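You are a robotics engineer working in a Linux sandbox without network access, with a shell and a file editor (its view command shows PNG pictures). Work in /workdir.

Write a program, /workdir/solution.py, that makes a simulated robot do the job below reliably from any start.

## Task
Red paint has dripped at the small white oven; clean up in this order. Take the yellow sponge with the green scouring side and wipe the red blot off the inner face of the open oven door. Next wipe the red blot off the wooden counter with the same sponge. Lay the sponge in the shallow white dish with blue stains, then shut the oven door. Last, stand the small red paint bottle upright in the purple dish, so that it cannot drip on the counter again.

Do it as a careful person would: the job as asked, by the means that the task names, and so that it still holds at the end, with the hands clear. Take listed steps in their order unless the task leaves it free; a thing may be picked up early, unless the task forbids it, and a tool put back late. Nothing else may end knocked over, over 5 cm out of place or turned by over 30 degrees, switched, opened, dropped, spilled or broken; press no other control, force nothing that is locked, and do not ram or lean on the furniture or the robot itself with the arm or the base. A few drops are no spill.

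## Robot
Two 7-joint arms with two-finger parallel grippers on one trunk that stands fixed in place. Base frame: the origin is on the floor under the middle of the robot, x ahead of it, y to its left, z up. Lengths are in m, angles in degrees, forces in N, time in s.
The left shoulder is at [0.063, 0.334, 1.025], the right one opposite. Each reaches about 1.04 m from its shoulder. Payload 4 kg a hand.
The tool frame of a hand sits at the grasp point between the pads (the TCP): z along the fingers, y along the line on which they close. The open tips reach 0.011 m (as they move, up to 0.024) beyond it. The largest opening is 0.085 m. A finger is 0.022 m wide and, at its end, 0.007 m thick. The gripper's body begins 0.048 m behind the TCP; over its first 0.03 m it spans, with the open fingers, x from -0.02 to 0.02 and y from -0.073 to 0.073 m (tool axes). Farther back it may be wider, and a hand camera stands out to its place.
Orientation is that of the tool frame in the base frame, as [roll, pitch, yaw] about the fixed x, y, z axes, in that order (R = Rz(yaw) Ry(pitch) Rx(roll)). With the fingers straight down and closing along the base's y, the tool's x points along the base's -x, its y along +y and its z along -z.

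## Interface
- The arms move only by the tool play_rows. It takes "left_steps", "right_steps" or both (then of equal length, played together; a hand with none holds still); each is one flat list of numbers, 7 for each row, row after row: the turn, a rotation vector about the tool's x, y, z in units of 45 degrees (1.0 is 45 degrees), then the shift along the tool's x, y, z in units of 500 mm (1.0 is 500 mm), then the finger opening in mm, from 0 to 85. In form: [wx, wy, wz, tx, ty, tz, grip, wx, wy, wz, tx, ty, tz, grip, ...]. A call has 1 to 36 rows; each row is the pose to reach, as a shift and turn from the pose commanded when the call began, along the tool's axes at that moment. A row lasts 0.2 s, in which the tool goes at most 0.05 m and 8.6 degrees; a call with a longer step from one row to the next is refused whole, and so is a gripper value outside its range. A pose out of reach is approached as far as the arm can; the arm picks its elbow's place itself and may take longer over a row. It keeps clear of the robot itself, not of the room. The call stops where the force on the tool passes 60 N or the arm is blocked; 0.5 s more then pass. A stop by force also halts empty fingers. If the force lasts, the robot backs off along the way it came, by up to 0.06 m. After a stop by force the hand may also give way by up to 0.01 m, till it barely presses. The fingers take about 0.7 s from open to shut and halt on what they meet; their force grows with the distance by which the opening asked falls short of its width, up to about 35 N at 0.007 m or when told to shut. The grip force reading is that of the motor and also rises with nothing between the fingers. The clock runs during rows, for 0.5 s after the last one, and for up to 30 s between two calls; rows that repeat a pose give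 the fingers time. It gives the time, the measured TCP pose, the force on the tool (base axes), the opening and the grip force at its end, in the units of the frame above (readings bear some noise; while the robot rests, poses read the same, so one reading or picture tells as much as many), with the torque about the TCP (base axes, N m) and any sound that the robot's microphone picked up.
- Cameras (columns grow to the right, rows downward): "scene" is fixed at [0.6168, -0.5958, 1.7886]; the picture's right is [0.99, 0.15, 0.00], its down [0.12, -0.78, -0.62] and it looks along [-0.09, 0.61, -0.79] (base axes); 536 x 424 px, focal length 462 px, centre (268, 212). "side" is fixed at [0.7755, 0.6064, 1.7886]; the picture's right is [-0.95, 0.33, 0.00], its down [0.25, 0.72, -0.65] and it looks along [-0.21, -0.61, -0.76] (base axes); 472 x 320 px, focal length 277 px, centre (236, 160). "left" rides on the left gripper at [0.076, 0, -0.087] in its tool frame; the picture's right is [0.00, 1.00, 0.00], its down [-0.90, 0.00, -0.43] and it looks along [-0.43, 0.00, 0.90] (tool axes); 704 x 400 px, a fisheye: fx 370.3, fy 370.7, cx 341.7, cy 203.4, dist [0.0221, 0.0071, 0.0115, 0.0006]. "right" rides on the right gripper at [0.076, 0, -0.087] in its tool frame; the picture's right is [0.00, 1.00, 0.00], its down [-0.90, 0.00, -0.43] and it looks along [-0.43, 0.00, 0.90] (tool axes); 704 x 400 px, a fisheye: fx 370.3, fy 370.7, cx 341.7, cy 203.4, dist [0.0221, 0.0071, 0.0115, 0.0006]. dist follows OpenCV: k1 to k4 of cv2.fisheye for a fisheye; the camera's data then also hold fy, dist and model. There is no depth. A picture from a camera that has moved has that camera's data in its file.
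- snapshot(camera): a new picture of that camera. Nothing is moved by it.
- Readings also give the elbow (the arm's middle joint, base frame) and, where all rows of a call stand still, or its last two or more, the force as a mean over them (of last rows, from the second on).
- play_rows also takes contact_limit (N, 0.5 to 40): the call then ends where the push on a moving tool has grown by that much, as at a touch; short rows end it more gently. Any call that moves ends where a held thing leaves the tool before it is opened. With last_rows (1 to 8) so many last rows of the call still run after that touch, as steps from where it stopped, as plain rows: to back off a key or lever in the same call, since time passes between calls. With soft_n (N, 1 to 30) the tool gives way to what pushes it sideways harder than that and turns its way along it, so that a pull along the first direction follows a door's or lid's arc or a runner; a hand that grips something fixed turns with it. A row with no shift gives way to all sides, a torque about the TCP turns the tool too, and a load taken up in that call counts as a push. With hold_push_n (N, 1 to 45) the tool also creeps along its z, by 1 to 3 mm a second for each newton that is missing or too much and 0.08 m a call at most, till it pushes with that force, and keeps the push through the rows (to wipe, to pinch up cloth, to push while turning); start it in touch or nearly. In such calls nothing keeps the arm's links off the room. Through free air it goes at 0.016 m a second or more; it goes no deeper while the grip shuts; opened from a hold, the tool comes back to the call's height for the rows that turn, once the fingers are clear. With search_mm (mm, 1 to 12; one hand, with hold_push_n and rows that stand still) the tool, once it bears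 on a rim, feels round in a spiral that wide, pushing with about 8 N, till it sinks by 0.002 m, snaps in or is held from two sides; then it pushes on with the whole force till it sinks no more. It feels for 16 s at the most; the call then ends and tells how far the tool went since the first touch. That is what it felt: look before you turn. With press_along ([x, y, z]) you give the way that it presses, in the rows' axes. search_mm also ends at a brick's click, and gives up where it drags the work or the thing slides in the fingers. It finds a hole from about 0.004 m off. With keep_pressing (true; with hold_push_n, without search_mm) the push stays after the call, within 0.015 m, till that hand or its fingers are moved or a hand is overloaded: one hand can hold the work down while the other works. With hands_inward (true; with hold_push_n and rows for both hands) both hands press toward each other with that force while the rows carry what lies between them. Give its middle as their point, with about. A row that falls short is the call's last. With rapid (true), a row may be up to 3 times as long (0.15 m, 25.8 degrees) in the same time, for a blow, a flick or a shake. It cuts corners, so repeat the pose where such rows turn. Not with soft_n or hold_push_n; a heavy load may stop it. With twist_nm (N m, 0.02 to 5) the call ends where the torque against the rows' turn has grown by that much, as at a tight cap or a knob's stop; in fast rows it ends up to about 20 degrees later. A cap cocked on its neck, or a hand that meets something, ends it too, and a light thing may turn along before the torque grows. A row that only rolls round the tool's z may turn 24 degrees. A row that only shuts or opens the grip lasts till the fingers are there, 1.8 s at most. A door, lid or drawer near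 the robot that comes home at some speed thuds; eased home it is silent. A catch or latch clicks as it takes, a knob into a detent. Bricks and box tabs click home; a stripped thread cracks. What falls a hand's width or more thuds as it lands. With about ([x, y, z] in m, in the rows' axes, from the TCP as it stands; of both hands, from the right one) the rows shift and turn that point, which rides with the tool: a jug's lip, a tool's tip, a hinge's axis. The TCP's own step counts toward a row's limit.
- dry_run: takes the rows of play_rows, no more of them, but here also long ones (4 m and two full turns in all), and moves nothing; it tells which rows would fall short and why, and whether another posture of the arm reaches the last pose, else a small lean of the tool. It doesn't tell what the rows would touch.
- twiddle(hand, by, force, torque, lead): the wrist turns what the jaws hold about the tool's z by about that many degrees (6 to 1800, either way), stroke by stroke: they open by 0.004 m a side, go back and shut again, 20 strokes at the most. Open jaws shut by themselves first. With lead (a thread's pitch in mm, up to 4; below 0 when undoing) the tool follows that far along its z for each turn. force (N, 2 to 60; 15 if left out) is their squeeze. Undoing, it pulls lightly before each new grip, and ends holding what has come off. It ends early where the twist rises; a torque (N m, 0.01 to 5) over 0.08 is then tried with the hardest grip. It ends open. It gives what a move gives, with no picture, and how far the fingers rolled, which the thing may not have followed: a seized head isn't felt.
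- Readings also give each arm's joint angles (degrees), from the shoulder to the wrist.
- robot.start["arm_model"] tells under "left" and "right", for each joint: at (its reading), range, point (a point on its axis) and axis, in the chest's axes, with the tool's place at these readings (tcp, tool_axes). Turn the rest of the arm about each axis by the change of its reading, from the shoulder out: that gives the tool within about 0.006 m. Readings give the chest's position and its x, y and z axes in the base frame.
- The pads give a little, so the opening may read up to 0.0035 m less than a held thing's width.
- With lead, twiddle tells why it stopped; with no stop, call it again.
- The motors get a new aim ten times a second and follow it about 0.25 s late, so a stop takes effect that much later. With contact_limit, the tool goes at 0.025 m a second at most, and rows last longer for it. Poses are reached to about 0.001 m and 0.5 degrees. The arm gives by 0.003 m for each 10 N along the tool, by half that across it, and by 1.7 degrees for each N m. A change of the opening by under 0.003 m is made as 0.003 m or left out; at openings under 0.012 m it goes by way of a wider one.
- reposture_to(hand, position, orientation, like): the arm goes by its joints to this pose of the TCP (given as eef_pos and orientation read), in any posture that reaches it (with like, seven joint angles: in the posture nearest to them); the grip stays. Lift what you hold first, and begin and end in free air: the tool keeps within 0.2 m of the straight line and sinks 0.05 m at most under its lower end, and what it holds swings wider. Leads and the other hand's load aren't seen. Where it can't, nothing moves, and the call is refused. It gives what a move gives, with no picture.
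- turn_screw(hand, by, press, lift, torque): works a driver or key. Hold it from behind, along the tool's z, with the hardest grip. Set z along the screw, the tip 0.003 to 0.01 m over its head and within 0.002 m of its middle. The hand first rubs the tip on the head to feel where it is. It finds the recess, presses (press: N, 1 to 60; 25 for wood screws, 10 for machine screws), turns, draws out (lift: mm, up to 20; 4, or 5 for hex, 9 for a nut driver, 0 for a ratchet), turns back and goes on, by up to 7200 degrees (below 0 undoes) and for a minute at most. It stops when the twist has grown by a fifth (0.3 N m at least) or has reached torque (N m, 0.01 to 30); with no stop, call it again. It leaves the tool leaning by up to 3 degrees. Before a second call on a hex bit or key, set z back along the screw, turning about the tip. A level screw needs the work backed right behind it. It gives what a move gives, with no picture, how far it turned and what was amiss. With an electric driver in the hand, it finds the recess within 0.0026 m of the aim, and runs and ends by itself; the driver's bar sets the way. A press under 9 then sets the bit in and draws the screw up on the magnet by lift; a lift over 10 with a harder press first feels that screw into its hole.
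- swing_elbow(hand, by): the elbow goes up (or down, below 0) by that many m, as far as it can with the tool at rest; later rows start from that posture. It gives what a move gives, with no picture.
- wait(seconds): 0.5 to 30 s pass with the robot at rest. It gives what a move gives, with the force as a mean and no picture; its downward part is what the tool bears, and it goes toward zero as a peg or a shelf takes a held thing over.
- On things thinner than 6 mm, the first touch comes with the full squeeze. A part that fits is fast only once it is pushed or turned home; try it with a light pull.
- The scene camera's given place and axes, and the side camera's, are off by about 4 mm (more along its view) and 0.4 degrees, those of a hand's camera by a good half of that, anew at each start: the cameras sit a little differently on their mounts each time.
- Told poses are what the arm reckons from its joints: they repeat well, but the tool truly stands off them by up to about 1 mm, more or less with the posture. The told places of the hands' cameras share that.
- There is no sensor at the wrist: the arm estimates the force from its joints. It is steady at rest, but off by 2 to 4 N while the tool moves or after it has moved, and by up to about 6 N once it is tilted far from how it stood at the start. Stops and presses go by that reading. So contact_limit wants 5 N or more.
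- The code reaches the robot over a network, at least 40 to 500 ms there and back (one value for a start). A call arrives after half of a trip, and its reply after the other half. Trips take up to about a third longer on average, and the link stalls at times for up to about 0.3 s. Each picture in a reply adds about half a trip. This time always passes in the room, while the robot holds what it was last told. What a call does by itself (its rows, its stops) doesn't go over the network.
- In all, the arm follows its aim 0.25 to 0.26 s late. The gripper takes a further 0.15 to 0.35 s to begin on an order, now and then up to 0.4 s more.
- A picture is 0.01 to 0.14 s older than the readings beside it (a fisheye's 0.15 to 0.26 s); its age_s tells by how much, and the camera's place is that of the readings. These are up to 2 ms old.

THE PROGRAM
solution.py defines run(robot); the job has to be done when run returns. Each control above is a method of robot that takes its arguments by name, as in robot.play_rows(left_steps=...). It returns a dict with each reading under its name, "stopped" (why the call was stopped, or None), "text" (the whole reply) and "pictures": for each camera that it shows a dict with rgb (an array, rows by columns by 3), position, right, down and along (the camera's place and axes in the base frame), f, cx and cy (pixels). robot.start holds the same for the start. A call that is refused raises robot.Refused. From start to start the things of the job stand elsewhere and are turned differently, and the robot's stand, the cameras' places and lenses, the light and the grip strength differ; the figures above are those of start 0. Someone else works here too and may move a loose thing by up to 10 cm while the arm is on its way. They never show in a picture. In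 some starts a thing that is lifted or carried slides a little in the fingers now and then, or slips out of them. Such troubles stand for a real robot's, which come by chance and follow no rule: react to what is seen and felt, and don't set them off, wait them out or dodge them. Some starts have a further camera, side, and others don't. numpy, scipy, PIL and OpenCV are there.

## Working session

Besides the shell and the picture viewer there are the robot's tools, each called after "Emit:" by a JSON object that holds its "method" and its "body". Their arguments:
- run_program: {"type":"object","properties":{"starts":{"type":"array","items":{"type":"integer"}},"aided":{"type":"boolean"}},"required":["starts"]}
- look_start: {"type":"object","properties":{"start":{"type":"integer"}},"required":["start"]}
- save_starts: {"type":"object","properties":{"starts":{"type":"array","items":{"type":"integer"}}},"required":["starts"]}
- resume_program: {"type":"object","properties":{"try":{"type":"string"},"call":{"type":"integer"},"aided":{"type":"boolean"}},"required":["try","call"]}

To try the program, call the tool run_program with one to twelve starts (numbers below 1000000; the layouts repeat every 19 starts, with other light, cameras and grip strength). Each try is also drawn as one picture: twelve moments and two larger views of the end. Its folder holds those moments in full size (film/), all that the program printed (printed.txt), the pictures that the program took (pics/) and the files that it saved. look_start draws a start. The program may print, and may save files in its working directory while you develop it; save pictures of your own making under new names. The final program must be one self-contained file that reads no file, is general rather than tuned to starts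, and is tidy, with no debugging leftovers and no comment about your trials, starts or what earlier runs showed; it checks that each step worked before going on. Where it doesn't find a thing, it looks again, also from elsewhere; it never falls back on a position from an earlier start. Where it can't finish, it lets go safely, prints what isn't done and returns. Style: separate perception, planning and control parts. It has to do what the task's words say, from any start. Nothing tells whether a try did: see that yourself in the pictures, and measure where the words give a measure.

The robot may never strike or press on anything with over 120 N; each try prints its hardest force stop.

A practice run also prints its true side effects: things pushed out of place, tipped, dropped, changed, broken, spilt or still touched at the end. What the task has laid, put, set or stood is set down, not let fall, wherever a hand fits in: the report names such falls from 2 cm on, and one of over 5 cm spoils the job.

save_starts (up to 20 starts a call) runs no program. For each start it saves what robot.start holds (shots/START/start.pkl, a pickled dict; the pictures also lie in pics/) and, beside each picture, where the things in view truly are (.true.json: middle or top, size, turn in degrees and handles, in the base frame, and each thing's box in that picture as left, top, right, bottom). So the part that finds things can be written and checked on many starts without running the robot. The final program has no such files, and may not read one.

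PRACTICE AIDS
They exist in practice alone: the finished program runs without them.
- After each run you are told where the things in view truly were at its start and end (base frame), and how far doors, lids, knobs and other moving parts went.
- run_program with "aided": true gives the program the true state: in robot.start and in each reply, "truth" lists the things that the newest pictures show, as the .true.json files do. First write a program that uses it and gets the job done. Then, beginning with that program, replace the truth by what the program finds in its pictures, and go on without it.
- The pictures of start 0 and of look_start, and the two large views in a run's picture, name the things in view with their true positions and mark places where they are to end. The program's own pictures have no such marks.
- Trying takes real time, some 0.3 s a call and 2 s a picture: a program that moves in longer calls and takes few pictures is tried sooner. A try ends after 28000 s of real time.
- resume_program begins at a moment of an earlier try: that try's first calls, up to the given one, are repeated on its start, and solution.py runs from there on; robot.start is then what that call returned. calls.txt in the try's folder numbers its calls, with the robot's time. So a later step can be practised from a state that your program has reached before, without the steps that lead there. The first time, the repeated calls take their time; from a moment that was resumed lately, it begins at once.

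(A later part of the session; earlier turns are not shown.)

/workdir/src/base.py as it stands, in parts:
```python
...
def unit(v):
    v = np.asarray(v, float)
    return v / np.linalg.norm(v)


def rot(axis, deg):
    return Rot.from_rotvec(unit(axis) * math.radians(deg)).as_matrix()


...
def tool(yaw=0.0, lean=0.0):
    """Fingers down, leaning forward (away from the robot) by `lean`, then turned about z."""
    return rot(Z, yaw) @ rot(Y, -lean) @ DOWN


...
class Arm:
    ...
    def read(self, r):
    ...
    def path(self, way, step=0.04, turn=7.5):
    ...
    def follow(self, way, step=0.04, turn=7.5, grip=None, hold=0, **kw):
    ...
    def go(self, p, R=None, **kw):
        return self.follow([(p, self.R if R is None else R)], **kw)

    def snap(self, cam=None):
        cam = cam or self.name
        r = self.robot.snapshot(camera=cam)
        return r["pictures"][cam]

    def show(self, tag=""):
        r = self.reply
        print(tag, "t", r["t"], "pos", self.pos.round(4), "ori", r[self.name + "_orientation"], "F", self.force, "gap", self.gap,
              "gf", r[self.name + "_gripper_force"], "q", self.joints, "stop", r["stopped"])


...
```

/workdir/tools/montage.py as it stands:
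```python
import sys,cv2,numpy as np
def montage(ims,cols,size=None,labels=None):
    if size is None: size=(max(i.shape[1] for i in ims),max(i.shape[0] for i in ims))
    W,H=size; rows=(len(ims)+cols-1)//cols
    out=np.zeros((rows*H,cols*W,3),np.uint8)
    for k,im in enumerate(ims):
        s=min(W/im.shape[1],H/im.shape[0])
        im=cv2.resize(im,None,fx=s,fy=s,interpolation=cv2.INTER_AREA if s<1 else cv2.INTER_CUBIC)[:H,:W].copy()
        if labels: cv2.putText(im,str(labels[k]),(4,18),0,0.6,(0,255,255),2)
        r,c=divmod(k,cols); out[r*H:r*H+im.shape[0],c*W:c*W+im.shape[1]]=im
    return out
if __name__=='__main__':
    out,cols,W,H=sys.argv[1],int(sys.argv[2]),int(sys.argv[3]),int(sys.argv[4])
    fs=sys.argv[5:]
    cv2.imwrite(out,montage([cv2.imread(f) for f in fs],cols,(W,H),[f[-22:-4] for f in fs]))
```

Emit:
{"method": "run_program", "body": {"starts": [8], "aided": true}}

```text
start 8: the program ran to its end; ended at 38 s after 22 calls; force stops 0; side effects: none; picture: runs/003_start8/film.png
truly, at the start (base frame, m): sponge middle [0.564, -0.165, 0.916]; mixing dish middle [0.77, -0.1, 0.91], turned 0.0 degrees; clay oven door middle [0.667, -0.361, 0.938], turned to 82.7 degrees (shut 0.0, open 88.0); separated paint bottle middle [0.527, 0.232, 0.949], turned -172.0 degrees; bead sorting dish middle [0.694, 0.106, 0.918], turned -178.0 degrees
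truly, at the end (base frame, m): sponge middle [0.565, -0.12, 0.933]; mixing dish middle [0.77, -0.1, 0.91], turned 0.0 degrees; clay oven door middle [0.667, -0.361, 0.938], turned to 82.7 degrees (shut 0.0, open 88.0); separated paint bottle middle [0.527, 0.232, 0.949], turned -172.0 degrees; bead sorting dish middle [0.694, 0.106, 0.918], turned -178.0 degrees; sealed bead barrel middle [0.61, 0.36, 0.95], turned 0.0 degrees; clay scale tare button middle [0.864, -0.055, 0.919], slid to -0.0 (shut 0.0, open 0.002); lump of clay middle [0.579, 0.478, 0.914]; lump of clay middle [0.672, 0.477, 0.916]; clay scale middle [0.95, 0.0, 0.909], turned -90.0 degrees; bead tumbler start key middle [0.85, 0.22, 1.012], slid to -0.0 (shut 0.0, open 0.003); separated paint bottle middle [0.6, 0.67, 0.949], turned -90.0 degrees
truly, parts that move: clay oven door turns from 0 (shut) to 88 (open) degrees: 82.7 at the start, 82.7 to 82.7 on the way, 82.7 at the end; clay scale tare button slides from 0 (shut) to 2 (open) mm: -0 at the start, -0 to -0 on the way, -0 at the end; gift bows drawer slides from 0 (shut) to 350 (open) mm: 0 at the start, 0 to 0 on the way, 0 at the end; bead tumbler start key slides from 0 (shut) to 3 (open) mm: -0 at the start, -0 to -0 on the way, -0 at the end
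w: [0.0579, -0.339, 1.4451]
chest position: [-0.0, -0.0002, 1.0246]
chest axes: [[1.0, 0.0, 0.0], [0.0, 1.0, 0.0], [0.0, 0.0, 1.0]]
 t 7.4 pos [0.4501 0.35   1.2001] ori [-179.9, -24.9, -0.3] F [ 2.4 -1.3 -0.2] gap 0.0852 gf 0.1 q [-3.9, -7.1, 0.7, 90.1, -2.0, 72.2, 5.1] stop None
 t 17.1 pos [ 0.52   -0.1998  1.1997] ori [179.9, -24.7, 0.2] F [-1.4 -1.3  0.2] gap 0.0852 gf 0.0 q [37.2, 5.7, 18.4, 77.6, 6.4, 73.6, -19.7] stop None
{'name': 'sponge', 'centre': [0.564, -0.165, 0.916], 'corners': [[0.609, -0.136, 0.917], [0.52, -0.134, 0.929], [0.519, -0.194, 0.917], [0.608, -0.196, 0.903]], 'top_z': 0.932}
 t 19.5 pos [ 0.5655 -0.1531  1.0008] ori [-179.8, -10.4, -0.3] F [ 0.   0.1 -0.1] gap 0.0 gf 29.1 q [31.2, 26.1, 15.4, 82.6, -4.2, 62.2, -16.5] stop None
 t 21.2 pos [ 0.5633 -0.1531  0.9652] ori [-180.0, -9.8, 0.3] F [-1.6  0.6  0.5] gap 0.0 gf 29.6 q [32.2, 28.1, 16.9, 86.5, -5.8, 57.2, -14.8] stop None
0.958 t 22.6 pos [ 0.5642 -0.1528  0.9579] ori [179.9, -9.8, -0.2] F [-1.2 -1.6  1.4] gap 0.0 gf 29.3 q [32.3, 28.7, 17.0, 87.0, -6.0, 56.2, -15.3] stop None
0.956 t 24.1 pos [ 0.5643 -0.1528  0.9564] ori [179.8, -10.3, -0.2] F [ 0.4 -1.4  1.9] gap 0.0 gf 26.9 q [32.6, 28.5, 17.1, 87.6, -5.6, 55.3, -15.6] stop None
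0.954 t 25.5 pos [ 0.5641 -0.1534  0.9541] ori [-180.0, -9.9, 0.3] F [0.2 0.2 3. ] gap 0.0 gf 26.8 q [32.0, 28.8, 16.7, 87.5, -6.0, 55.5, -14.6] stop None
0.952 t 27.0 pos [ 0.5635 -0.1531  0.9524] ori [-179.7, -10.0, -0.1] F [1.4 0.1 3.9] gap 0.0 gf 26.8 q [32.0, 28.7, 16.7, 88.0, -6.2, 54.9, -14.9] stop None
0.95 t 28.4 pos [ 0.564  -0.1526  0.9508] ori [179.9, -9.9, -0.1] F [ 0.4 -0.1  4.9] gap 0.0 gf 27.4 q [32.3, 29.0, 16.8, 87.8, -5.9, 54.9, -15.2] stop None
0.948 t 29.9 pos [ 0.5644 -0.1529  0.9488] ori [-180.0, -10.2, -0.1] F [0.3 0.4 5.5] gap 0.0 gf 26.4 q [32.2, 29.0, 16.8, 88.3, -6.0, 54.2, -15.1] stop None
0.946 t 31.3 pos [ 0.5645 -0.1527  0.947 ] ori [-180.0, -10.3, -0.1] F [0.2 0.4 7. ] gap 0.0 gf 26.7 q [32.2, 29.1, 16.7, 88.6, -6.0, 53.7, -15.2] stop None
drag t 34.2 pos [ 0.5639 -0.1024  0.9439] ori [179.9, -10.1, 0.4] F [0.5 1.4 2.7] gap 0.0 gf 29.5 q [36.9, 31.8, 16.4, 84.4, -5.5, 55.7, -20.4] stop None
 t 35.7 pos [ 0.5637 -0.1034  1.0228] ori [-179.9, -9.7, -0.1] F [ 0.7  0.5 -1.1] gap 0.0 gf 29.6 q [36.6, 28.3, 16.8, 74.9, -4.5, 68.8, -21.1] stop None
{'name': 'sponge', 'centre': [0.565, -0.12, 0.933], 'corners': [[0.52, -0.1, 0.951], [0.517, -0.131, 0.913], [0.61, -0.14, 0.914], [0.613, -0.109, 0.952]], 'top_z': 0.965}
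```

```bash
cd /workdir; head -c 1500 runs/003_start8/printed.txt; python3 tools/montage.py view/a.png 2 704 400 $(ls runs/003_start8/pics/*{left,right}.png | sort | tail -7)
```

```text
[{'name': 'sponge', 'centre': [0.564, -0.165, 0.916], 'corners': [[0.609, -0.136, 0.917], [0.52, -0.134, 0.929], [0.519, -0.194, 0.917], [0.608, -0.196, 0.903]], 'top_z': 0.932}, {'name': 'mixing dish', 'centre': [0.77, -0.1, 0.91], 'size': [0.13, 0.127, 0.02], 'yaw': 0.0, 'tilt': 0, 'foot_top_z': [0.9, 0.92]}, {'name': 'clay oven door', 'centre': [0.667, -0.361, 0.938], 'handles': [[0.567, -0.358, 0.906]], 'moves': 'turns', 'axis': [0.0, -1.0, 0.0], 'pivot': [0.787, -0.4, 0.922], 'now': 82.7, 'shut_open': [0.0, 88.0]}, {'name': 'separated paint bottle', 'centre': [0.527, 0.232, 0.949], 'size': [0.035, 0.035, 0.098], 'yaw': -172.0, 'tilt': 0, 'foot_top_z': [0.9, 0.998]}, {'name': 'bead sorting dish', 'centre': [0.694, 0.106, 0.918], 'size': [0.132, 0.129, 0.036], 'yaw': -178.0, 'tilt': 0, 'foot_top_z': [0.9, 0.936]}]
t: 7.4
left_eef_pos: [0.4501, 0.35, 1.2001]
left_orientation: [-179.9, -24.9, -0.3]
left_contact_force: [2.4, -1.3, -0.2]
left_moment: [0.03, 0.17, 0.17]
left_finger_gap: 0.0852
left_gripper_force: 0.1
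left_joint angles: [-3.9, -7.1, 0.7, 90.1, -2.0, 72.2, 5.1]
left_elbow: [0.0079, 0.3319, 1.4421]
right_eef_pos: [0.3175, -0.2018, 1.2482]
right_orientation: [-180.0, 0.0, 180.0]
right_contact_force: [-0.7, 0.2, 0.1]
right_moment: [-0.19, 0.06, -0.1]
right_finger_gap: 0.0852
right_gripper_force: 0.0
right_joint angles: [40.9, -1.3, 14.2, 70.4, 0.3, 110.9, 153.4]
right_elbow: [0.0579, -0.339, 1.4451]
chest position: [-0.0, -0.0002, 1.0246]
chest axes: [[1.0, 0.0, 0.0
```

View /workdir/view/a.png

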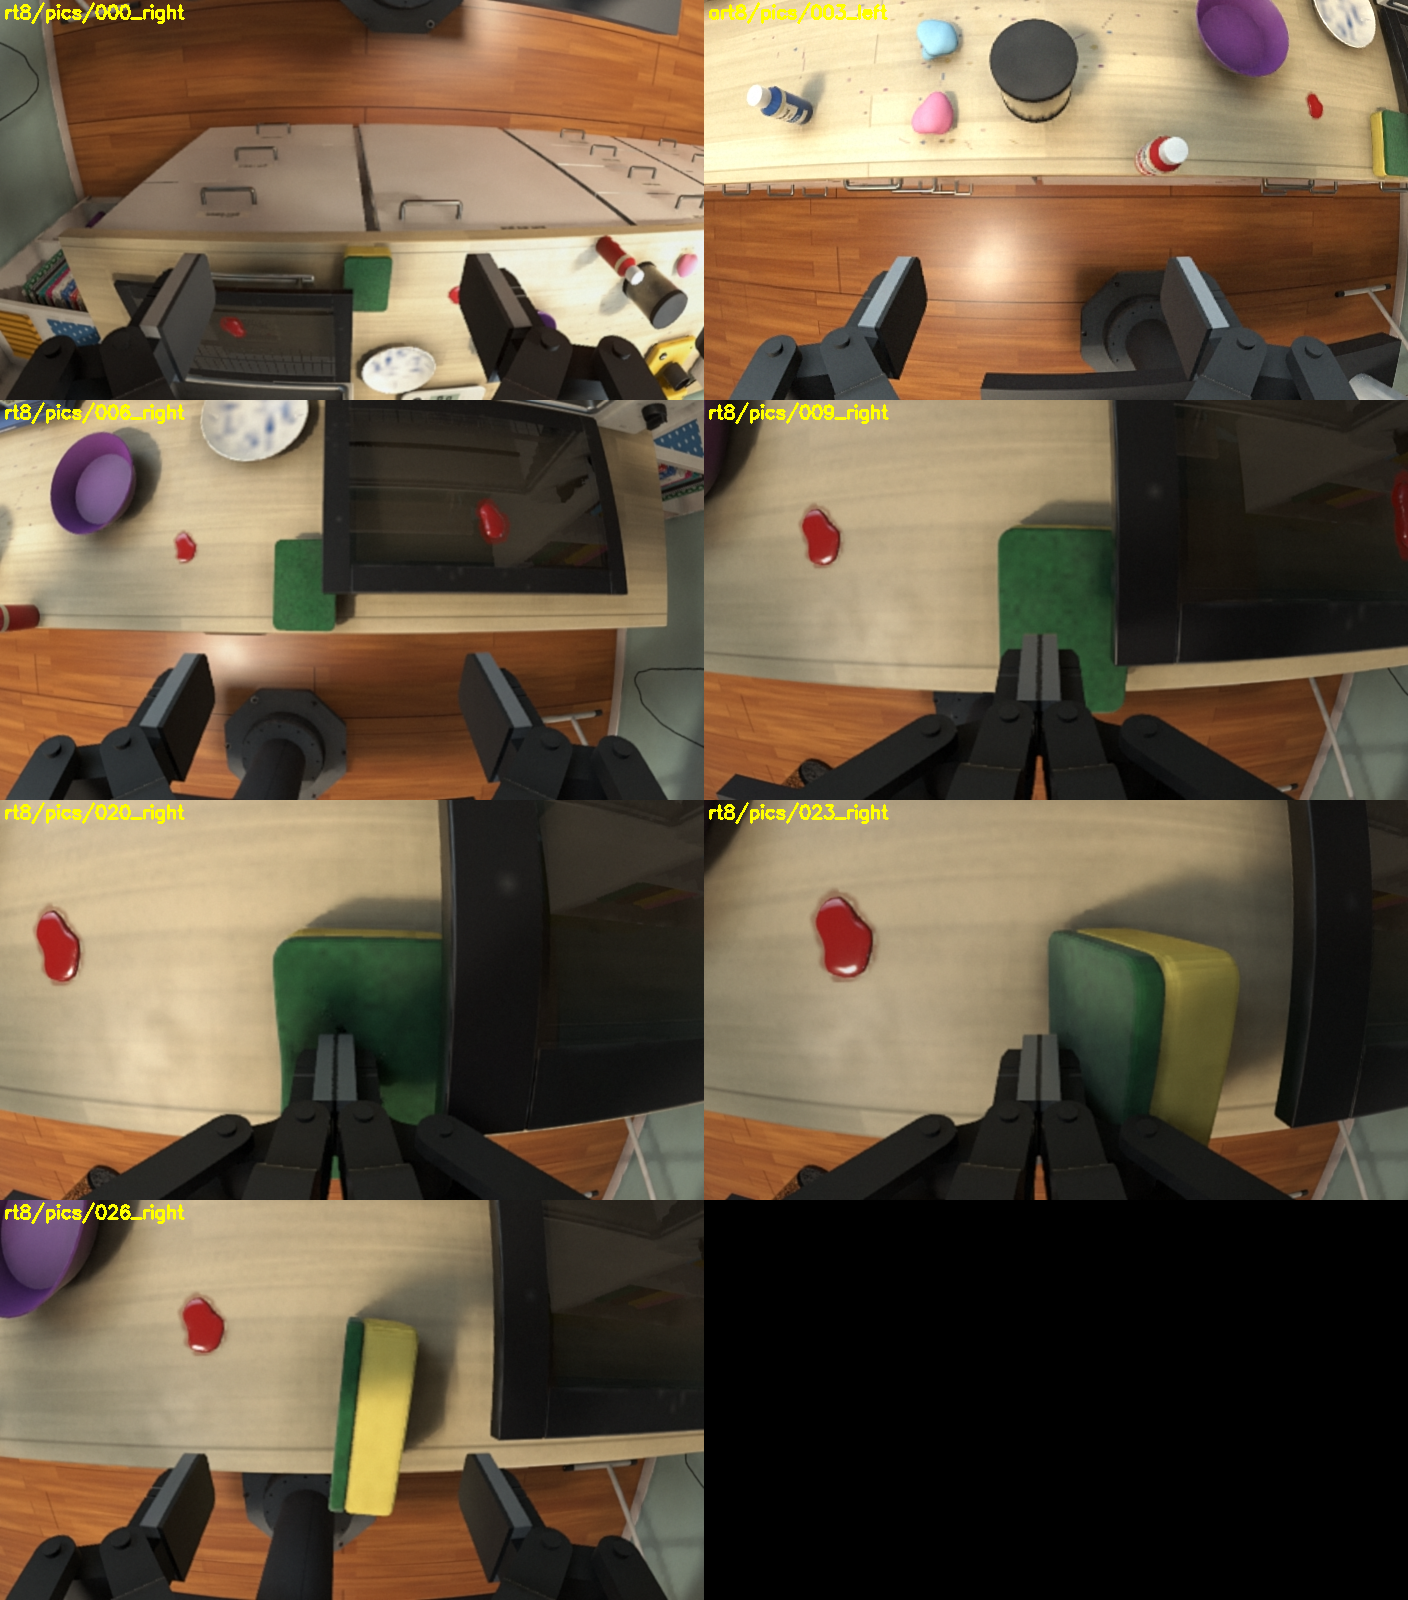

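```bash
cd /workdir; cat > src/e2.py <<'E'
def tru(robot, name, cam="scene"):
    t = robot.snapshot(camera=cam)["truth"]
    for x in t:
        if x["name"] == name:
            return x

def syaw(s):
    c = np.array(s["corners"])[:, :2]
    e = [c[1] - c[0], c[2] - c[1]]
    e = max(e, key=np.linalg.norm)
    return (math.degrees(math.atan2(e[1], e[0])) + 90) % 180 - 90

def ori(R): return [float(v) for v in Rot.from_matrix(R).as_euler("xyz", degrees=True)]

def run(robot):
    A = Arm(robot, "right"); L = Arm(robot, "left")
    T = {t["name"]: t for t in robot.start["truth"]}
    edge = T["clay oven door"]["centre"][1] + 0.174
    r = robot.reposture_to(hand="left", position=[0.45, 0.35, 1.2], orientation=ori(tool(0, 25)), like=[0, 5, 0, 80, 0, 60, 0])
    r = robot.reposture_to(hand="right", position=[0.56, -0.2, 1.2], orientation=ori(tool(0, 25)), like=[20, 15, 0, 70, 0, 60, 0])
    A.read(r); A.snap()
    s = tru(robot, "sponge")
    c = np.array(s["centre"]); print(c, syaw(s), c[1] - edge)
    R = rot(X, -12) @ tool(0, 12)
    p = np.array([c[0], max(edge + 0.018, c[1] - 0.012), 0.924])
    tcp = p - R[:, 2] * 0.024
    A.go(tcp + [0, 0, 0.05], R, grip=0)
    A.go(tcp, R, hold=3, step=0.01); A.show(); A.snap()
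    d = edge + 0.075 - c[1]
    for part in range(2):
        r = robot.play_rows(right_steps=sum([[0, 0, 0] + list(R.T @ np.array([0, d / 12 * k, 0]) / 0.5) + [0] for k in range(1, 7)], []))
        A.read(r); A.show("drag"); A.snap()
    A.go(A.pos + [0, 0, 0.08], R, grip=0)
    s = tru(robot, "sponge")
    c = np.array(s["centre"]); print(c, syaw(s), c[1] - edge)
E
sed -i 's/rot(X, -12)/rot(X, -12)/' src/e2.py; python3 -c "
import sys; sys.path.insert(0,'src')
from base import *
print((rot(X,-12)@tool(0,12))[:,2])"; cat src/base.py src/e2.py > solution.py
```

```text
[ 0.20791169 -0.20336832 -0.95677273]
```

Emit:
{"method": "run_program", "body": {"starts": [8,0,11,5], "aided": true}}

```text
start 8: the program ran to its end; ended at 28 s after 13 calls; force stops 0; side effects: none; picture: runs/004_start8/film.png
truly, at the start (base frame, m): sponge middle [0.564, -0.165, 0.916]; mixing dish middle [0.77, -0.1, 0.91], turned 0.0 degrees; clay oven door middle [0.667, -0.361, 0.938], turned to 82.7 degrees (shut 0.0, open 88.0); separated paint bottle middle [0.527, 0.232, 0.949], turned -172.0 degrees; bead sorting dish middle [0.694, 0.106, 0.918], turned -178.0 degrees
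truly, at the end (base frame, m): sponge middle [0.563, -0.115, 0.916]; mixing dish middle [0.77, -0.1, 0.91], turned 0.0 degrees; clay oven door middle [0.667, -0.361, 0.938], turned to 82.7 degrees (shut 0.0, open 88.0); separated paint bottle middle [0.527, 0.232, 0.949], turned -172.0 degrees; bead sorting dish middle [0.694, 0.106, 0.918], turned -178.0 degrees; sealed bead barrel middle [0.61, 0.36, 0.95], turned 0.0 degrees; clay scale tare button middle [0.864, -0.055, 0.919], slid to -0.0 (shut 0.0, open 0.002); lump of clay middle [0.579, 0.478, 0.914]; lump of clay middle [0.672, 0.477, 0.916]; clay scale middle [0.95, 0.0, 0.909], turned -90.0 degrees; separated paint bottle middle [0.6, 0.67, 0.949], turned -90.0 degrees; bead tumbler start key middle [0.85, 0.22, 1.012], slid to -0.0 (shut 0.0, open 0.003)
truly, parts that move: clay oven door turns from 0 (shut) to 88 (open) degrees: 82.7 at the start, 82.7 to 82.7 on the way, 82.7 at the end; clay scale tare button slides from 0 (shut) to 2 (open) mm: -0 at the start, -0 to -0 on the way, -0 at the end; gift bows drawer slides from 0 (shut) to 350 (open) mm: 0 at the start, 0 to 0 on the way, 0 at the end; bead tumbler start key slides from 0 (shut) to 3 (open) mm: -0 at the start, -0 to -0 on the way, -0 at the end
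[ 0.564 -0.165  0.916] -1.287328941525061 0.021999999999999992
 t 21.6 pos [ 0.559  -0.1643  0.9493] ori [167.6, -11.8, 2.6] F [-1.2 -0.1  6.5] gap 0.0 gf 27.0 q [36.5, 30.3, 13.9, 87.4, 10.6, 57.3, -28.9] stop None
drag t 23.7 pos [ 0.5598 -0.1406  0.9492] ori [167.4, -11.8, 2.4] F [ 0.2 -3.7  5.3] gap 0.0 gf 27.1 q [38.6, 31.9, 13.7, 84.5, 10.6, 59.4, -31.2] stop None
drag t 25.8 pos [ 0.5595 -0.1136  0.9491] ori [167.4, -11.8, 2.5] F [ 0.5 -4.8  4.6] gap 0.0 gf 27.1 q [40.8, 33.6, 13.4, 81.4, 10.5, 61.5, -33.3] stop None
[ 0.563 -0.115  0.916] 0.0 0.072

start 0: the program ran to its end; ended at 30 s after 13 calls; force stops 0; side effects: sponge was let fall 2 cm into its place; picture: runs/004_start0/film.png
truly, at the start (base frame, m): sponge middle [0.606, -0.131, 0.916]; mixing dish middle [0.77, -0.05, 0.91], turned 0.0 degrees; clay oven door middle [0.667, -0.311, 0.938], turned to 82.7 degrees (shut 0.0, open 88.0); separated paint bottle middle [0.746, 0.166, 0.949], turned 158.0 degrees; bead sorting dish middle [0.697, 0.279, 0.918], turned -10.0 degrees
truly, at the end (base frame, m): sponge middle [0.607, -0.087, 0.916]; mixing dish middle [0.77, -0.05, 0.91], turned 0.0 degrees; clay oven door middle [0.667, -0.311, 0.938], turned to 82.7 degrees (shut 0.0, open 88.0); separated paint bottle middle [0.746, 0.166, 0.949], turned 158.0 degrees; bead sorting dish middle [0.697, 0.279, 0.918], turned -10.0 degrees; clay scale tare button middle [0.864, -0.005, 0.919], slid to -0.0 (shut 0.0, open 0.002); sealed bead barrel middle [0.61, 0.41, 0.95], turned 0.0 degrees; lump of clay middle [0.579, 0.528, 0.914]; clay scale middle [0.95, 0.05, 0.909], turned -90.0 degrees; bead tumbler start key middle [0.85, 0.27, 1.012], slid to -0.0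 (shut 0.0, open 0.003); lump of clay middle [0.672, 0.527, 0.916]; clay star middle [0.924, -0.324, 1.169], turned 40.0 degrees
truly, parts that move: clay oven door turns from 0 (shut) to 88 (open) degrees: 82.7 at the start, 82.7 to 82.7 on the way, 82.7 at the end; bead tumbler start key slides from 0 (shut) to 3 (open) mm: -0 at the start, -0 to -0 on the way, -0 at the end; clay oven temperature dial turns from 0 (shut) to 270 (open) degrees: 0 at the start, 0 to 0 on the way, 0 at the end; clay oven timer dial turns from 0 (shut) to 270 (open) degrees: -0 at the start, -0 to -0 on the way, -0 at the end; clay scale tare button slides from 0 (shut) to 2 (open) mm: -0 at the start, -0 to -0 on the way, -0 at the end; gift bows drawer slides from 0 (shut) to 350 (open) mm: 0 at the start, 0 to 0 on the way, 0 at the end
[ 0.606 -0.131  0.916] 84.28940686250036 0.006000000000000005
 t 22.4 pos [ 0.6021 -0.1145  0.9488] ori [168.1, -11.8, 2.2] F [-1.8  0.1  5.7] gap 0.0 gf 25.1 q [37.5, 38.0, 13.8, 73.3, 8.1, 64.1, -29.2] stop None
drag t 24.9 pos [ 0.6022 -0.0826  0.9492] ori [167.8, -11.8, 2.1] F [-1.5 -3.5  3.8] gap 0.0 gf 25.4 q [39.9, 40.4, 13.8, 68.7, 8.0, 67.2, -31.7] stop None
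drag t 27.3 pos [ 0.6026 -0.0474  0.95  ] ori [167.9, -11.8, 2.2] F [-1.5 -1.   5.3] gap 0.0 gf 25.3 q [42.1, 43.2, 13.5, 63.2, 7.6, 70.6, -33.8] stop None
[ 0.607 -0.087  0.916] -86.82016988013577 0.05000000000000002

start 11: the program ran to its end; ended at 31 s after 13 calls; force stops 0; side effects: none; picture: runs/004_start11/film.png
truly, at the start (base frame, m): sponge middle [0.61, -0.115, 0.916]; mixing dish middle [0.77, -0.05, 0.91], turned 0.0 degrees; clay oven door middle [0.667, -0.311, 0.938], turned to 82.7 degrees (shut 0.0, open 88.0); separated paint bottle middle [0.54, 0.248, 0.949], turned 126.0 degrees; bead sorting dish middle [0.701, 0.193, 0.918], turned -28.0 degrees
truly, at the end (base frame, m): sponge middle [0.61, -0.066, 0.916]; mixing dish middle [0.77, -0.05, 0.91], turned 0.0 degrees; clay oven door middle [0.667, -0.311, 0.938], turned to 82.7 degrees (shut 0.0, open 88.0); separated paint bottle middle [0.54, 0.248, 0.949], turned 126.0 degrees; bead sorting dish middle [0.701, 0.193, 0.918], turned -28.0 degrees; clay scale tare button middle [0.864, -0.005, 0.919], slid to -0.0 (shut 0.0, open 0.002); sealed bead barrel middle [0.61, 0.41, 0.95], turned 0.0 degrees; lump of clay middle [0.579, 0.528, 0.914]; clay scale middle [0.95, 0.05, 0.909], turned -90.0 degrees; lump of clay middle [0.672, 0.527, 0.916]; bead tumbler start key middle [0.85, 0.27, 1.012], slid to -0.0 (shut 0.0, open 0.003); clay star middle [0.924, -0.324, 1.169], turned 40.0 degrees; gift bows drawer middle [0.689, -0.36, 0.703], slid to 0.0 (shut 0.0, open 0.35)
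truly, parts that move: clay oven door turns from 0 (shut) to 88 (open) degrees: 82.7 at the start, 82.7 to 82.7 on the way, 82.7 at the end; bead tumbler start key slides from 0 (shut) to 3 (open) mm: -0 at the start, -0 to -0 on the way, -0 at the end; clay oven temperature dial turns from 0 (shut) to 270 (open) degrees: 0 at the start, 0 to 0 on the way, 0 at the end; clay oven timer dial turns from 0 (shut) to 270 (open) degrees: -0 at the start, -0 to -0 on the way, -0 at the end; clay scale tare button slides from 0 (shut) to 2 (open) mm: -0 at the start, -0 to -0 on the way, -0 at the end; gift bows drawer slides from 0 (shut) to 350 (open) mm: 0 at the start, 0 to 0 on the way, 0 at the end
[ 0.61  -0.115  0.916] 36.35719741999549 0.022000000000000006
 t 23.4 pos [ 0.6049 -0.114   0.9503] ori [167.9, -11.7, 2.6] F [-0.2 -0.6  3.5] gap 0.0 gf 20.0 q [36.9, 38.3, 12.9, 72.4, 8.7, 64.7, -29.1] stop None
drag t 26.0 pos [ 0.6049 -0.09    0.9499] ori [167.7, -11.7, 2.5] F [-0.3 -4.   3.8] gap 0.0 gf 19.9 q [38.8, 40.2, 12.9, 69.0, 8.6, 67.0, -31.0] stop None
drag t 28.7 pos [ 0.6055 -0.0637  0.9504] ori [167.7, -11.8, 2.5] F [-0.5 -3.8  4. ] gap 0.0 gf 20.0 q [40.5, 42.2, 12.8, 65.0, 8.4, 69.5, -32.8] stop None
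[ 0.61  -0.066  0.916] 36.86989764584405 0.07100000000000001

start 5: the program ran to its end; ended at 27 s after 13 calls; force stops 0; side effects: none; picture: runs/004_start5/film.png
truly, at the start (base frame, m): sponge middle [0.634, -0.088, 0.916]; mixing dish middle [0.77, -0.05, 0.91], turned 0.0 degrees; clay oven door middle [0.667, -0.311, 0.938], turned to 82.7 degrees (shut 0.0, open 88.0); separated paint bottle middle [0.727, 0.308, 0.949], turned -12.0 degrees; bead sorting dish middle [0.751, 0.1, 0.918], turned 83.0 degrees
truly, at the end (base frame, m): sponge middle [0.634, -0.066, 0.916]; mixing dish middle [0.77, -0.05, 0.91], turned 0.0 degrees; clay oven door middle [0.667, -0.311, 0.938], turned to 82.7 degrees (shut 0.0, open 88.0); separated paint bottle middle [0.727, 0.308, 0.949], turned -12.0 degrees; bead sorting dish middle [0.751, 0.1, 0.918], turned 83.0 degrees; clay scale tare button middle [0.864, -0.005, 0.919], slid to -0.0 (shut 0.0, open 0.002); sealed bead barrel middle [0.61, 0.41, 0.95], turned 0.0 degrees; lump of clay middle [0.579, 0.528, 0.914]; clay scale middle [0.95, 0.05, 0.909], turned -90.0 degrees; lump of clay middle [0.672, 0.527, 0.916]; bead tumbler start key middle [0.85, 0.27, 1.012], slid to -0.0 (shut 0.0, open 0.003); clay star middle [0.924, -0.324, 1.169], turned 40.0 degrees; gift bows drawer middle [0.689, -0.36, 0.703], slid to 0.0 (shut 0.0, open 0.35); baking tile middle [0.95, -0.35, 1.163], turned 0.0 degrees; clay star middle [0.925, -0.373, 1.169], turned 0.0 degrees
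truly, parts that move: clay oven door turns from 0 (shut) to 88 (open) degrees: 82.7 at the start, 82.7 to 82.7 on the way, 82.7 at the end; bead tumbler start key slides from 0 (shut) to 3 (open) mm: -0 at the start, -0 to -0 on the way, -0 at the end; clay oven temperature dial turns from 0 (shut) to 270 (open) degrees: -0 at the start, -0 to -0 on the way, -0 at the end; clay oven timer dial turns from 0 (shut) to 270 (open) degrees: -0 at the start, -0 to -0 on the way, -0 at the end; clay scale tare button slides from 0 (shut) to 2 (open) mm: -0 at the start, -0 to -0 on the way, -0 at the end; gift bows drawer slides from 0 (shut) to 350 (open) mm: 0 at the start, 0 to 0 on the way, 0 at the end
[ 0.634 -0.088  0.916] -27.135139622076863 0.049000000000000016
 t 21.1 pos [ 0.6288 -0.0953  0.9493] ori [167.6, -11.7, 2.7] F [-0.8 -0.8  4.7] gap 0.0 gf 25.1 q [37.4, 42.7, 14.4, 64.4, 6.9, 68.5, -28.0] stop None
drag t 23.1 pos [ 0.6294 -0.0849  0.9494] ori [167.4, -11.8, 2.6] F [ 0.3 -3.5  6. ] gap 0.0 gf 25.2 q [38.2, 43.7, 14.5, 62.5, 6.9, 69.8, -28.9] stop None
drag t 25.1 pos [ 0.6298 -0.0725  0.9491] ori [167.3, -11.7, 2.6] F [-2.  -3.8  5.9] gap 0.0 gf 25.1 q [39.0, 44.8, 14.5, 60.4, 6.8, 71.1, -29.7] stop None
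[ 0.634 -0.066  0.916] -26.565051177077976 0.07100000000000001
```

```bash
cd /workdir; python3 tools/montage.py view/a.png 3 528 300 $(ls runs/004_start0/pics/*right.png | sort | tail -3) $(ls runs/004_start8/pics/*right.png | sort | tail -3)
```

```text
(no output)
```

View /workdir/view/a.png

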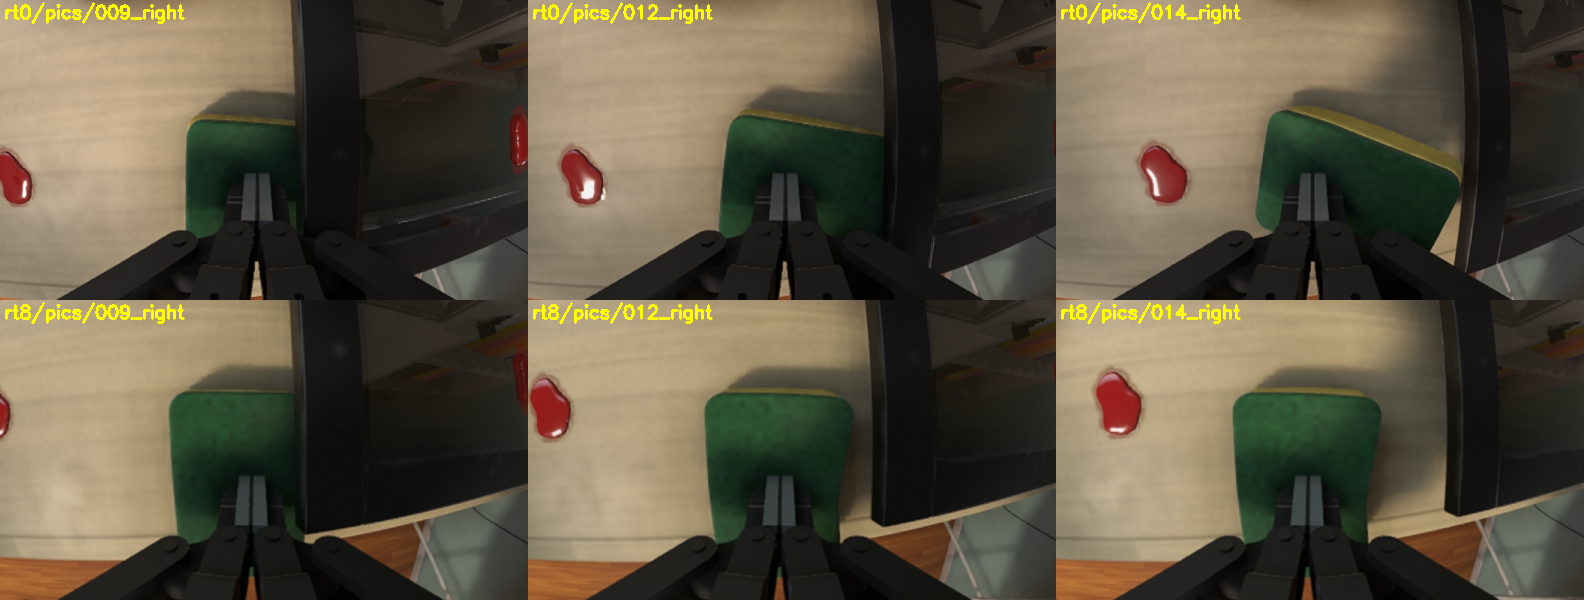

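```bash
cd /workdir; cat > src/dev.py <<'E'
def tru(robot, name, cam="scene"):
    t = robot.snapshot(camera=cam)["truth"]
    for x in t:
        if x["name"] == name:
            return x

def syaw(s):
    c = np.array(s["corners"])[:, :2]
    e = [c[1] - c[0], c[2] - c[1]]
    e = max(e, key=np.linalg.norm)
    return (math.degrees(math.atan2(e[1], e[0])) + 90) % 180 - 90

def ori(R): return [float(v) for v in Rot.from_matrix(R).as_euler("xyz", degrees=True)]

def extra(r):
    print("   ", [l for l in r["text"].split("\n") if not l.startswith(("left_", "right_", "chest", "t:"))])
E
cat > src/e3.py <<'E'
def wipe(A, p, R, normal):
    A.go(p + normal * 0.03, R); A.show("above")
    r = A.go(p - normal * 0.01, R, step=0.004, contact_limit=6); A.show("touch"); extra(r)
    A.snap()
    u = unit(np.cross(Y, normal))
    p0 = A.pos.copy()
    r = A.follow([(p0 + Y * 0.025, R), (p0 - Y * 0.025, R), (p0, R)], step=0.008, hold_push_n=8, press_along=[float(v) for v in R.T @ -normal]); A.show("wiped"); extra(r)
    A.snap()
    A.go(A.pos + Z * 0.05); A.show("up")
    A.go(A.pos - X * 0.08 + Z * 0.03); A.snap()

def run(robot):
    st = robot.start if "right_eef_pos" in robot.start else robot.wait(seconds=0.5)
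    robot.start = st
    A = Arm(robot, "right")
    c = np.array([0.563, -0.115, 0.916])
    R = tool(0, 30)
    tipc = np.array([c[0] + 0.002, c[1], 0.918])
    tcp = tipc - R[:, 2] * 0.0215
    A.go(tcp + [0, 0, 0.08], R, grip=76, hold=3); A.snap()
    A.go(tcp, R, step=0.015); A.show(); A.snap()
    for g in (55, 48, 40):
        A.go(tcp, R, grip=g, hold=3); A.show(g)
    A.snap()
    A.go(tcp + Z * 0.09, R); A.show(); A.snap(); print(tru(robot, "sponge"))
    off = tcp - np.array([c[0], c[1], 0.9])
    T = rot(Y, 7.3)
    n = T @ Z
    print(n)
    blot = np.array([0.626, -0.361, 0.947])
    A.go(blot + T @ off + Z * 0.05, T @ R)
    wipe(A, blot + T @ off, T @ R, n)
    print(tru(robot, "sponge"))
    blot = np.array([0.608, -0.02, 0.9])
    A.go(blot + off + Z * 0.11, R)
    wipe(A, blot + off, R, Z)
    print(tru(robot, "sponge"))
E
cat src/base.py src/dev.py src/e3.py > solution.py
```

```text
(no output)
```

Emit:
{"method": "resume_program", "body": {"try": "004_start8", "call": 12, "aided": true}}

```text
start 8: the program ran to its end; ended at 64 s after 31 calls; force stops 0; side effects: sponge is still touched; picture: runs/005_start8/film.png
truly, at the start (base frame, m): sponge middle [0.564, -0.165, 0.916]; mixing dish middle [0.77, -0.1, 0.91], turned 0.0 degrees; clay oven door middle [0.667, -0.361, 0.938], turned to 82.7 degrees (shut 0.0, open 88.0); separated paint bottle middle [0.527, 0.232, 0.949], turned -172.0 degrees; bead sorting dish middle [0.694, 0.106, 0.918], turned -178.0 degrees
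truly, at the end (base frame, m): sponge middle [0.532, -0.021, 0.981]; mixing dish middle [0.77, -0.1, 0.91], turned 0.0 degrees; clay oven door middle [0.667, -0.361, 0.938], turned to 82.7 degrees (shut 0.0, open 88.0); separated paint bottle middle [0.527, 0.232, 0.949], turned -172.0 degrees; bead sorting dish middle [0.694, 0.106, 0.918], turned -178.0 degrees; sealed bead barrel middle [0.61, 0.36, 0.95], turned 0.0 degrees; lump of clay middle [0.579, 0.478, 0.914]; clay scale tare button middle [0.864, -0.055, 0.919], slid to -0.0 (shut 0.0, open 0.002); lump of clay middle [0.672, 0.477, 0.916]; bead tumbler start key middle [0.85, 0.22, 1.012], slid to -0.0 (shut 0.0, open 0.003); separated paint bottle middle [0.6, 0.67, 0.949], turned -90.0 degrees; clay scale middle [0.95, 0.0, 0.909], turned -90.0 degrees
truly, parts that move: clay oven door turns from 0 (shut) to 88 (open) degrees: 82.7 at the start, 82.7 to 82.7 on the way, 82.7 at the end; clay scale tare button slides from 0 (shut) to 2 (open) mm: -0 at the start, -0 to -0 on the way, -0 at the end; gift bows drawer slides from 0 (shut) to 350 (open) mm: 0 at the start, 0 to 0 on the way, 0 at the end; bead tumbler start key slides from 0 (shut) to 3 (open) mm: -0 at the start, -0 to -0 on the way, -0 at the end; clay oven timer dial turns from 0 (shut) to 270 (open) degrees: -0 at the start, -0 to -0 on the way, -0 at the end; clay oven temperature dial turns from 0 (shut) to 270 (open) degrees: -0 at the start, -0 to -0 on the way, -0 at the end; bead tumbler front roller turns from 0 (shut) to 360 (open) degrees: 0 at the start, 0 to 0 on the way, 0 at the end
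.8, -22.3, -0.2] F [ 0.4 -1.5 -0.4] gap 0.0413 gf 4.8 q [-3.1, 21.8, 1.2, 89.5, -2.4, 46.3, 5.3] stop None
touch t 43.2 pos [ 0.6234 -0.3606  0.9918] ori [179.6, -23.2, 0.4] F [-0.4 -0.3  1.5] gap 0.0413 gf 6.2 q [-3.4, 22.3, 0.9, 93.7, -2.6, 40.8, 6.0] stop stopped in row 9 (right hand): the force on the tool changed by as much as was asked; the commanded pose now lies on the row's line, as far along as the tool got
    ["right joints allow a turn about the tool's z of: [230.0, -220.0]", "stopped in row 9 (right hand): the force on the tool changed by as much as was asked; the commanded pose now lies on the row's line, as far along as the tool got"]
wiped t 47.1 pos [ 0.6225 -0.3647  0.9836] ori [179.9, -22.8, -0.4] F [ 1.3 -4.6  7.3] gap 0.042 gf 8.0 q [-3.9, 23.0, 0.8, 94.1, -2.9, 40.2, 6.1] stop None
    ["right joints allow a turn about the tool's z of: [230.0, -220.0]"]
up t 48.4 pos [ 0.6218 -0.3609  1.028 ] ori [-179.7, -22.2, -0.2] F [-0.8  0.6 -1.7] gap 0.0413 gf 4.5 q [-3.7, 20.8, 0.8, 88.5, -2.8, 48.7, 5.7] stop None
{'name': 'sponge', 'centre': [0.549, -0.361, 1.029], 'corners': [[0.595, -0.332, 1.035], [0.505, -0.329, 1.024], [0.505, -0.393, 1.023], [0.595, -0.391, 1.035]], 'top_z': 1.051}
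above t 53.9 pos [ 0.6   -0.02   0.966] ori [-179.9, -29.9, 0.1] F [ 0.3 -0.2 -0.1] gap 0.0413 gf 4.8 q [39.2, 31.2, 1.0, 87.3, 27.4, 40.5, -56.0] stop None
touch t 56.6 pos [ 0.6008 -0.0195  0.9405] ori [-179.6, -30.4, -0.5] F [-1.5  0.2  2.8] gap 0.0415 gf 5.5 q [40.6, 32.9, 3.0, 89.9, 29.0, 36.1, -59.2] stop stopped in row 10 (right hand): the force on the tool changed by as much as was asked; the commanded pose now lies on the row's line, as far along as the tool got
    ["right joints allow a turn about the tool's z of: [190.0, -260.0]", "stopped in row 10 (right hand): the force on the tool changed by as much as was asked; the commanded pose now lies on the row's line, as far along as the tool got"]
wiped t 60.6 pos [ 0.6014 -0.0241  0.9337] ori [179.3, -30.1, 0.1] F [-2.  -6.3  7.9] gap 0.042 gf 7.8 q [40.9, 33.6, 3.7, 90.0, 29.0, 36.1, -59.0] stop None
    ["right joints allow a turn about the tool's z of: [190.0, -260.0]"]
up t 61.9 pos [ 0.5998 -0.0205  0.9781] ori [179.5, -29.7, 0.3] F [ 0.2 -1.2 -0.9] gap 0.0413 gf 5.4 q [39.6, 30.6, 1.3, 85.7, 26.4, 43.0, -54.6] stop None
{'name': 'sponge', 'centre': [0.532, -0.021, 0.981], 'corners': [[0.575, 0.011, 0.967], [0.489, 0.011, 0.969], [0.489, -0.053, 0.97], [0.575, -0.052, 0.968]], 'top_z': 0.999}
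```

```bash
cd /workdir; cut -c1-330 runs/005_start8/printed.txt | head -12; python3 tools/montage.py view/a.png 3 528 300 $(ls runs/005_start8/pics/*right.png | sort | tail -10)
```

```text
 t 31.2 pos [ 0.5549 -0.1149  0.9361] ori [180.0, -30.0, 0.1] F [-0.4  0.6  0.6] gap 0.0763 gf 0.1 q [38.6, 23.2, 8.8, 108.3, 28.0, 25.4, -54.3] stop None
55 t 32.9 pos [ 0.5535 -0.1145  0.9371] ori [180.0, -30.0, 0.1] F [-0.5  0.6  1.4] gap 0.0559 gf 3.0 q [38.8, 23.0, 8.8, 108.3, 28.0, 25.5, -54.4] stop None
48 t 34.3 pos [ 0.5543 -0.1146  0.9375] ori [-179.9, -30.1, -0.3] F [-1.5  0.8  2.9] gap 0.0475 gf 5.4 q [38.9, 23.0, 8.9, 108.2, 28.0, 25.7, -54.6] stop None
40 t 35.8 pos [ 0.5541 -0.115   0.938 ] ori [-179.7, -30.3, -0.3] F [-1.6  1.2  4.1] gap 0.0415 gf 6.6 q [38.9, 22.8, 9.1, 108.6, 28.2, 25.1, -54.8] stop None
 t 37.3 pos [ 0.5544 -0.1152  1.0242] ori [179.6, -29.7, 0.1] F [-1.5 -0.5 -1.2] gap 0.0413 gf 4.6 q [35.5, 16.5, 4.4, 99.0, 21.8, 41.0, -45.2] stop None
{'name': 'sponge', 'centre': [0.566, -0.116, 0.997], 'corners': [[0.609, -0.085, 0.983], [0.523, -0.084, 0.986], [0.523, -0.148, 0.986], [0.609, -0.147, 0.983]], 'top_z': 1.015}
[0.12706461 0.         0.99189444]
above t 40.7 pos [ 0.6262 -0.3613  1.0144] ori [179.8, -22.3, -0.2] F [ 0.4 -1.5 -0.4] gap 0.0413 gf 4.8 q [-3.1, 21.8, 1.2, 89.5, -2.4, 46.3, 5.3] stop None
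touch t 43.2 pos [ 0.6234 -0.3606  0.9918] ori [179.6, -23.2, 0.4] F [-0.4 -0.3  1.5] gap 0.0413 gf 6.2 q [-3.4, 22.3, 0.9, 93.7, -2.6, 40.8, 6.0] stop stopped in row 9 (right hand): the force on the tool changed by as much as was asked; the commanded pose now lies on the row's line, as far along as the tool got
    ["right joints allow a turn about the tool's z of: [230.0, -220.0]", "stopped in row 9 (right hand): the force on the tool changed by as much as was asked; the commanded pose now lies on the row's line, as far along as the tool got"]
wiped t 47.1 pos [ 0.6225 -0.3647  0.9836] ori [179.9, -22.8, -0.4] F [ 1.3 -4.6  7.3] gap 0.042 gf 8.0 q [-3.9, 23.0, 0.8, 94.1, -2.9, 40.2, 6.1] stop None
    ["right joints allow a turn about the tool's z of: [230.0, -220.0]"]
```

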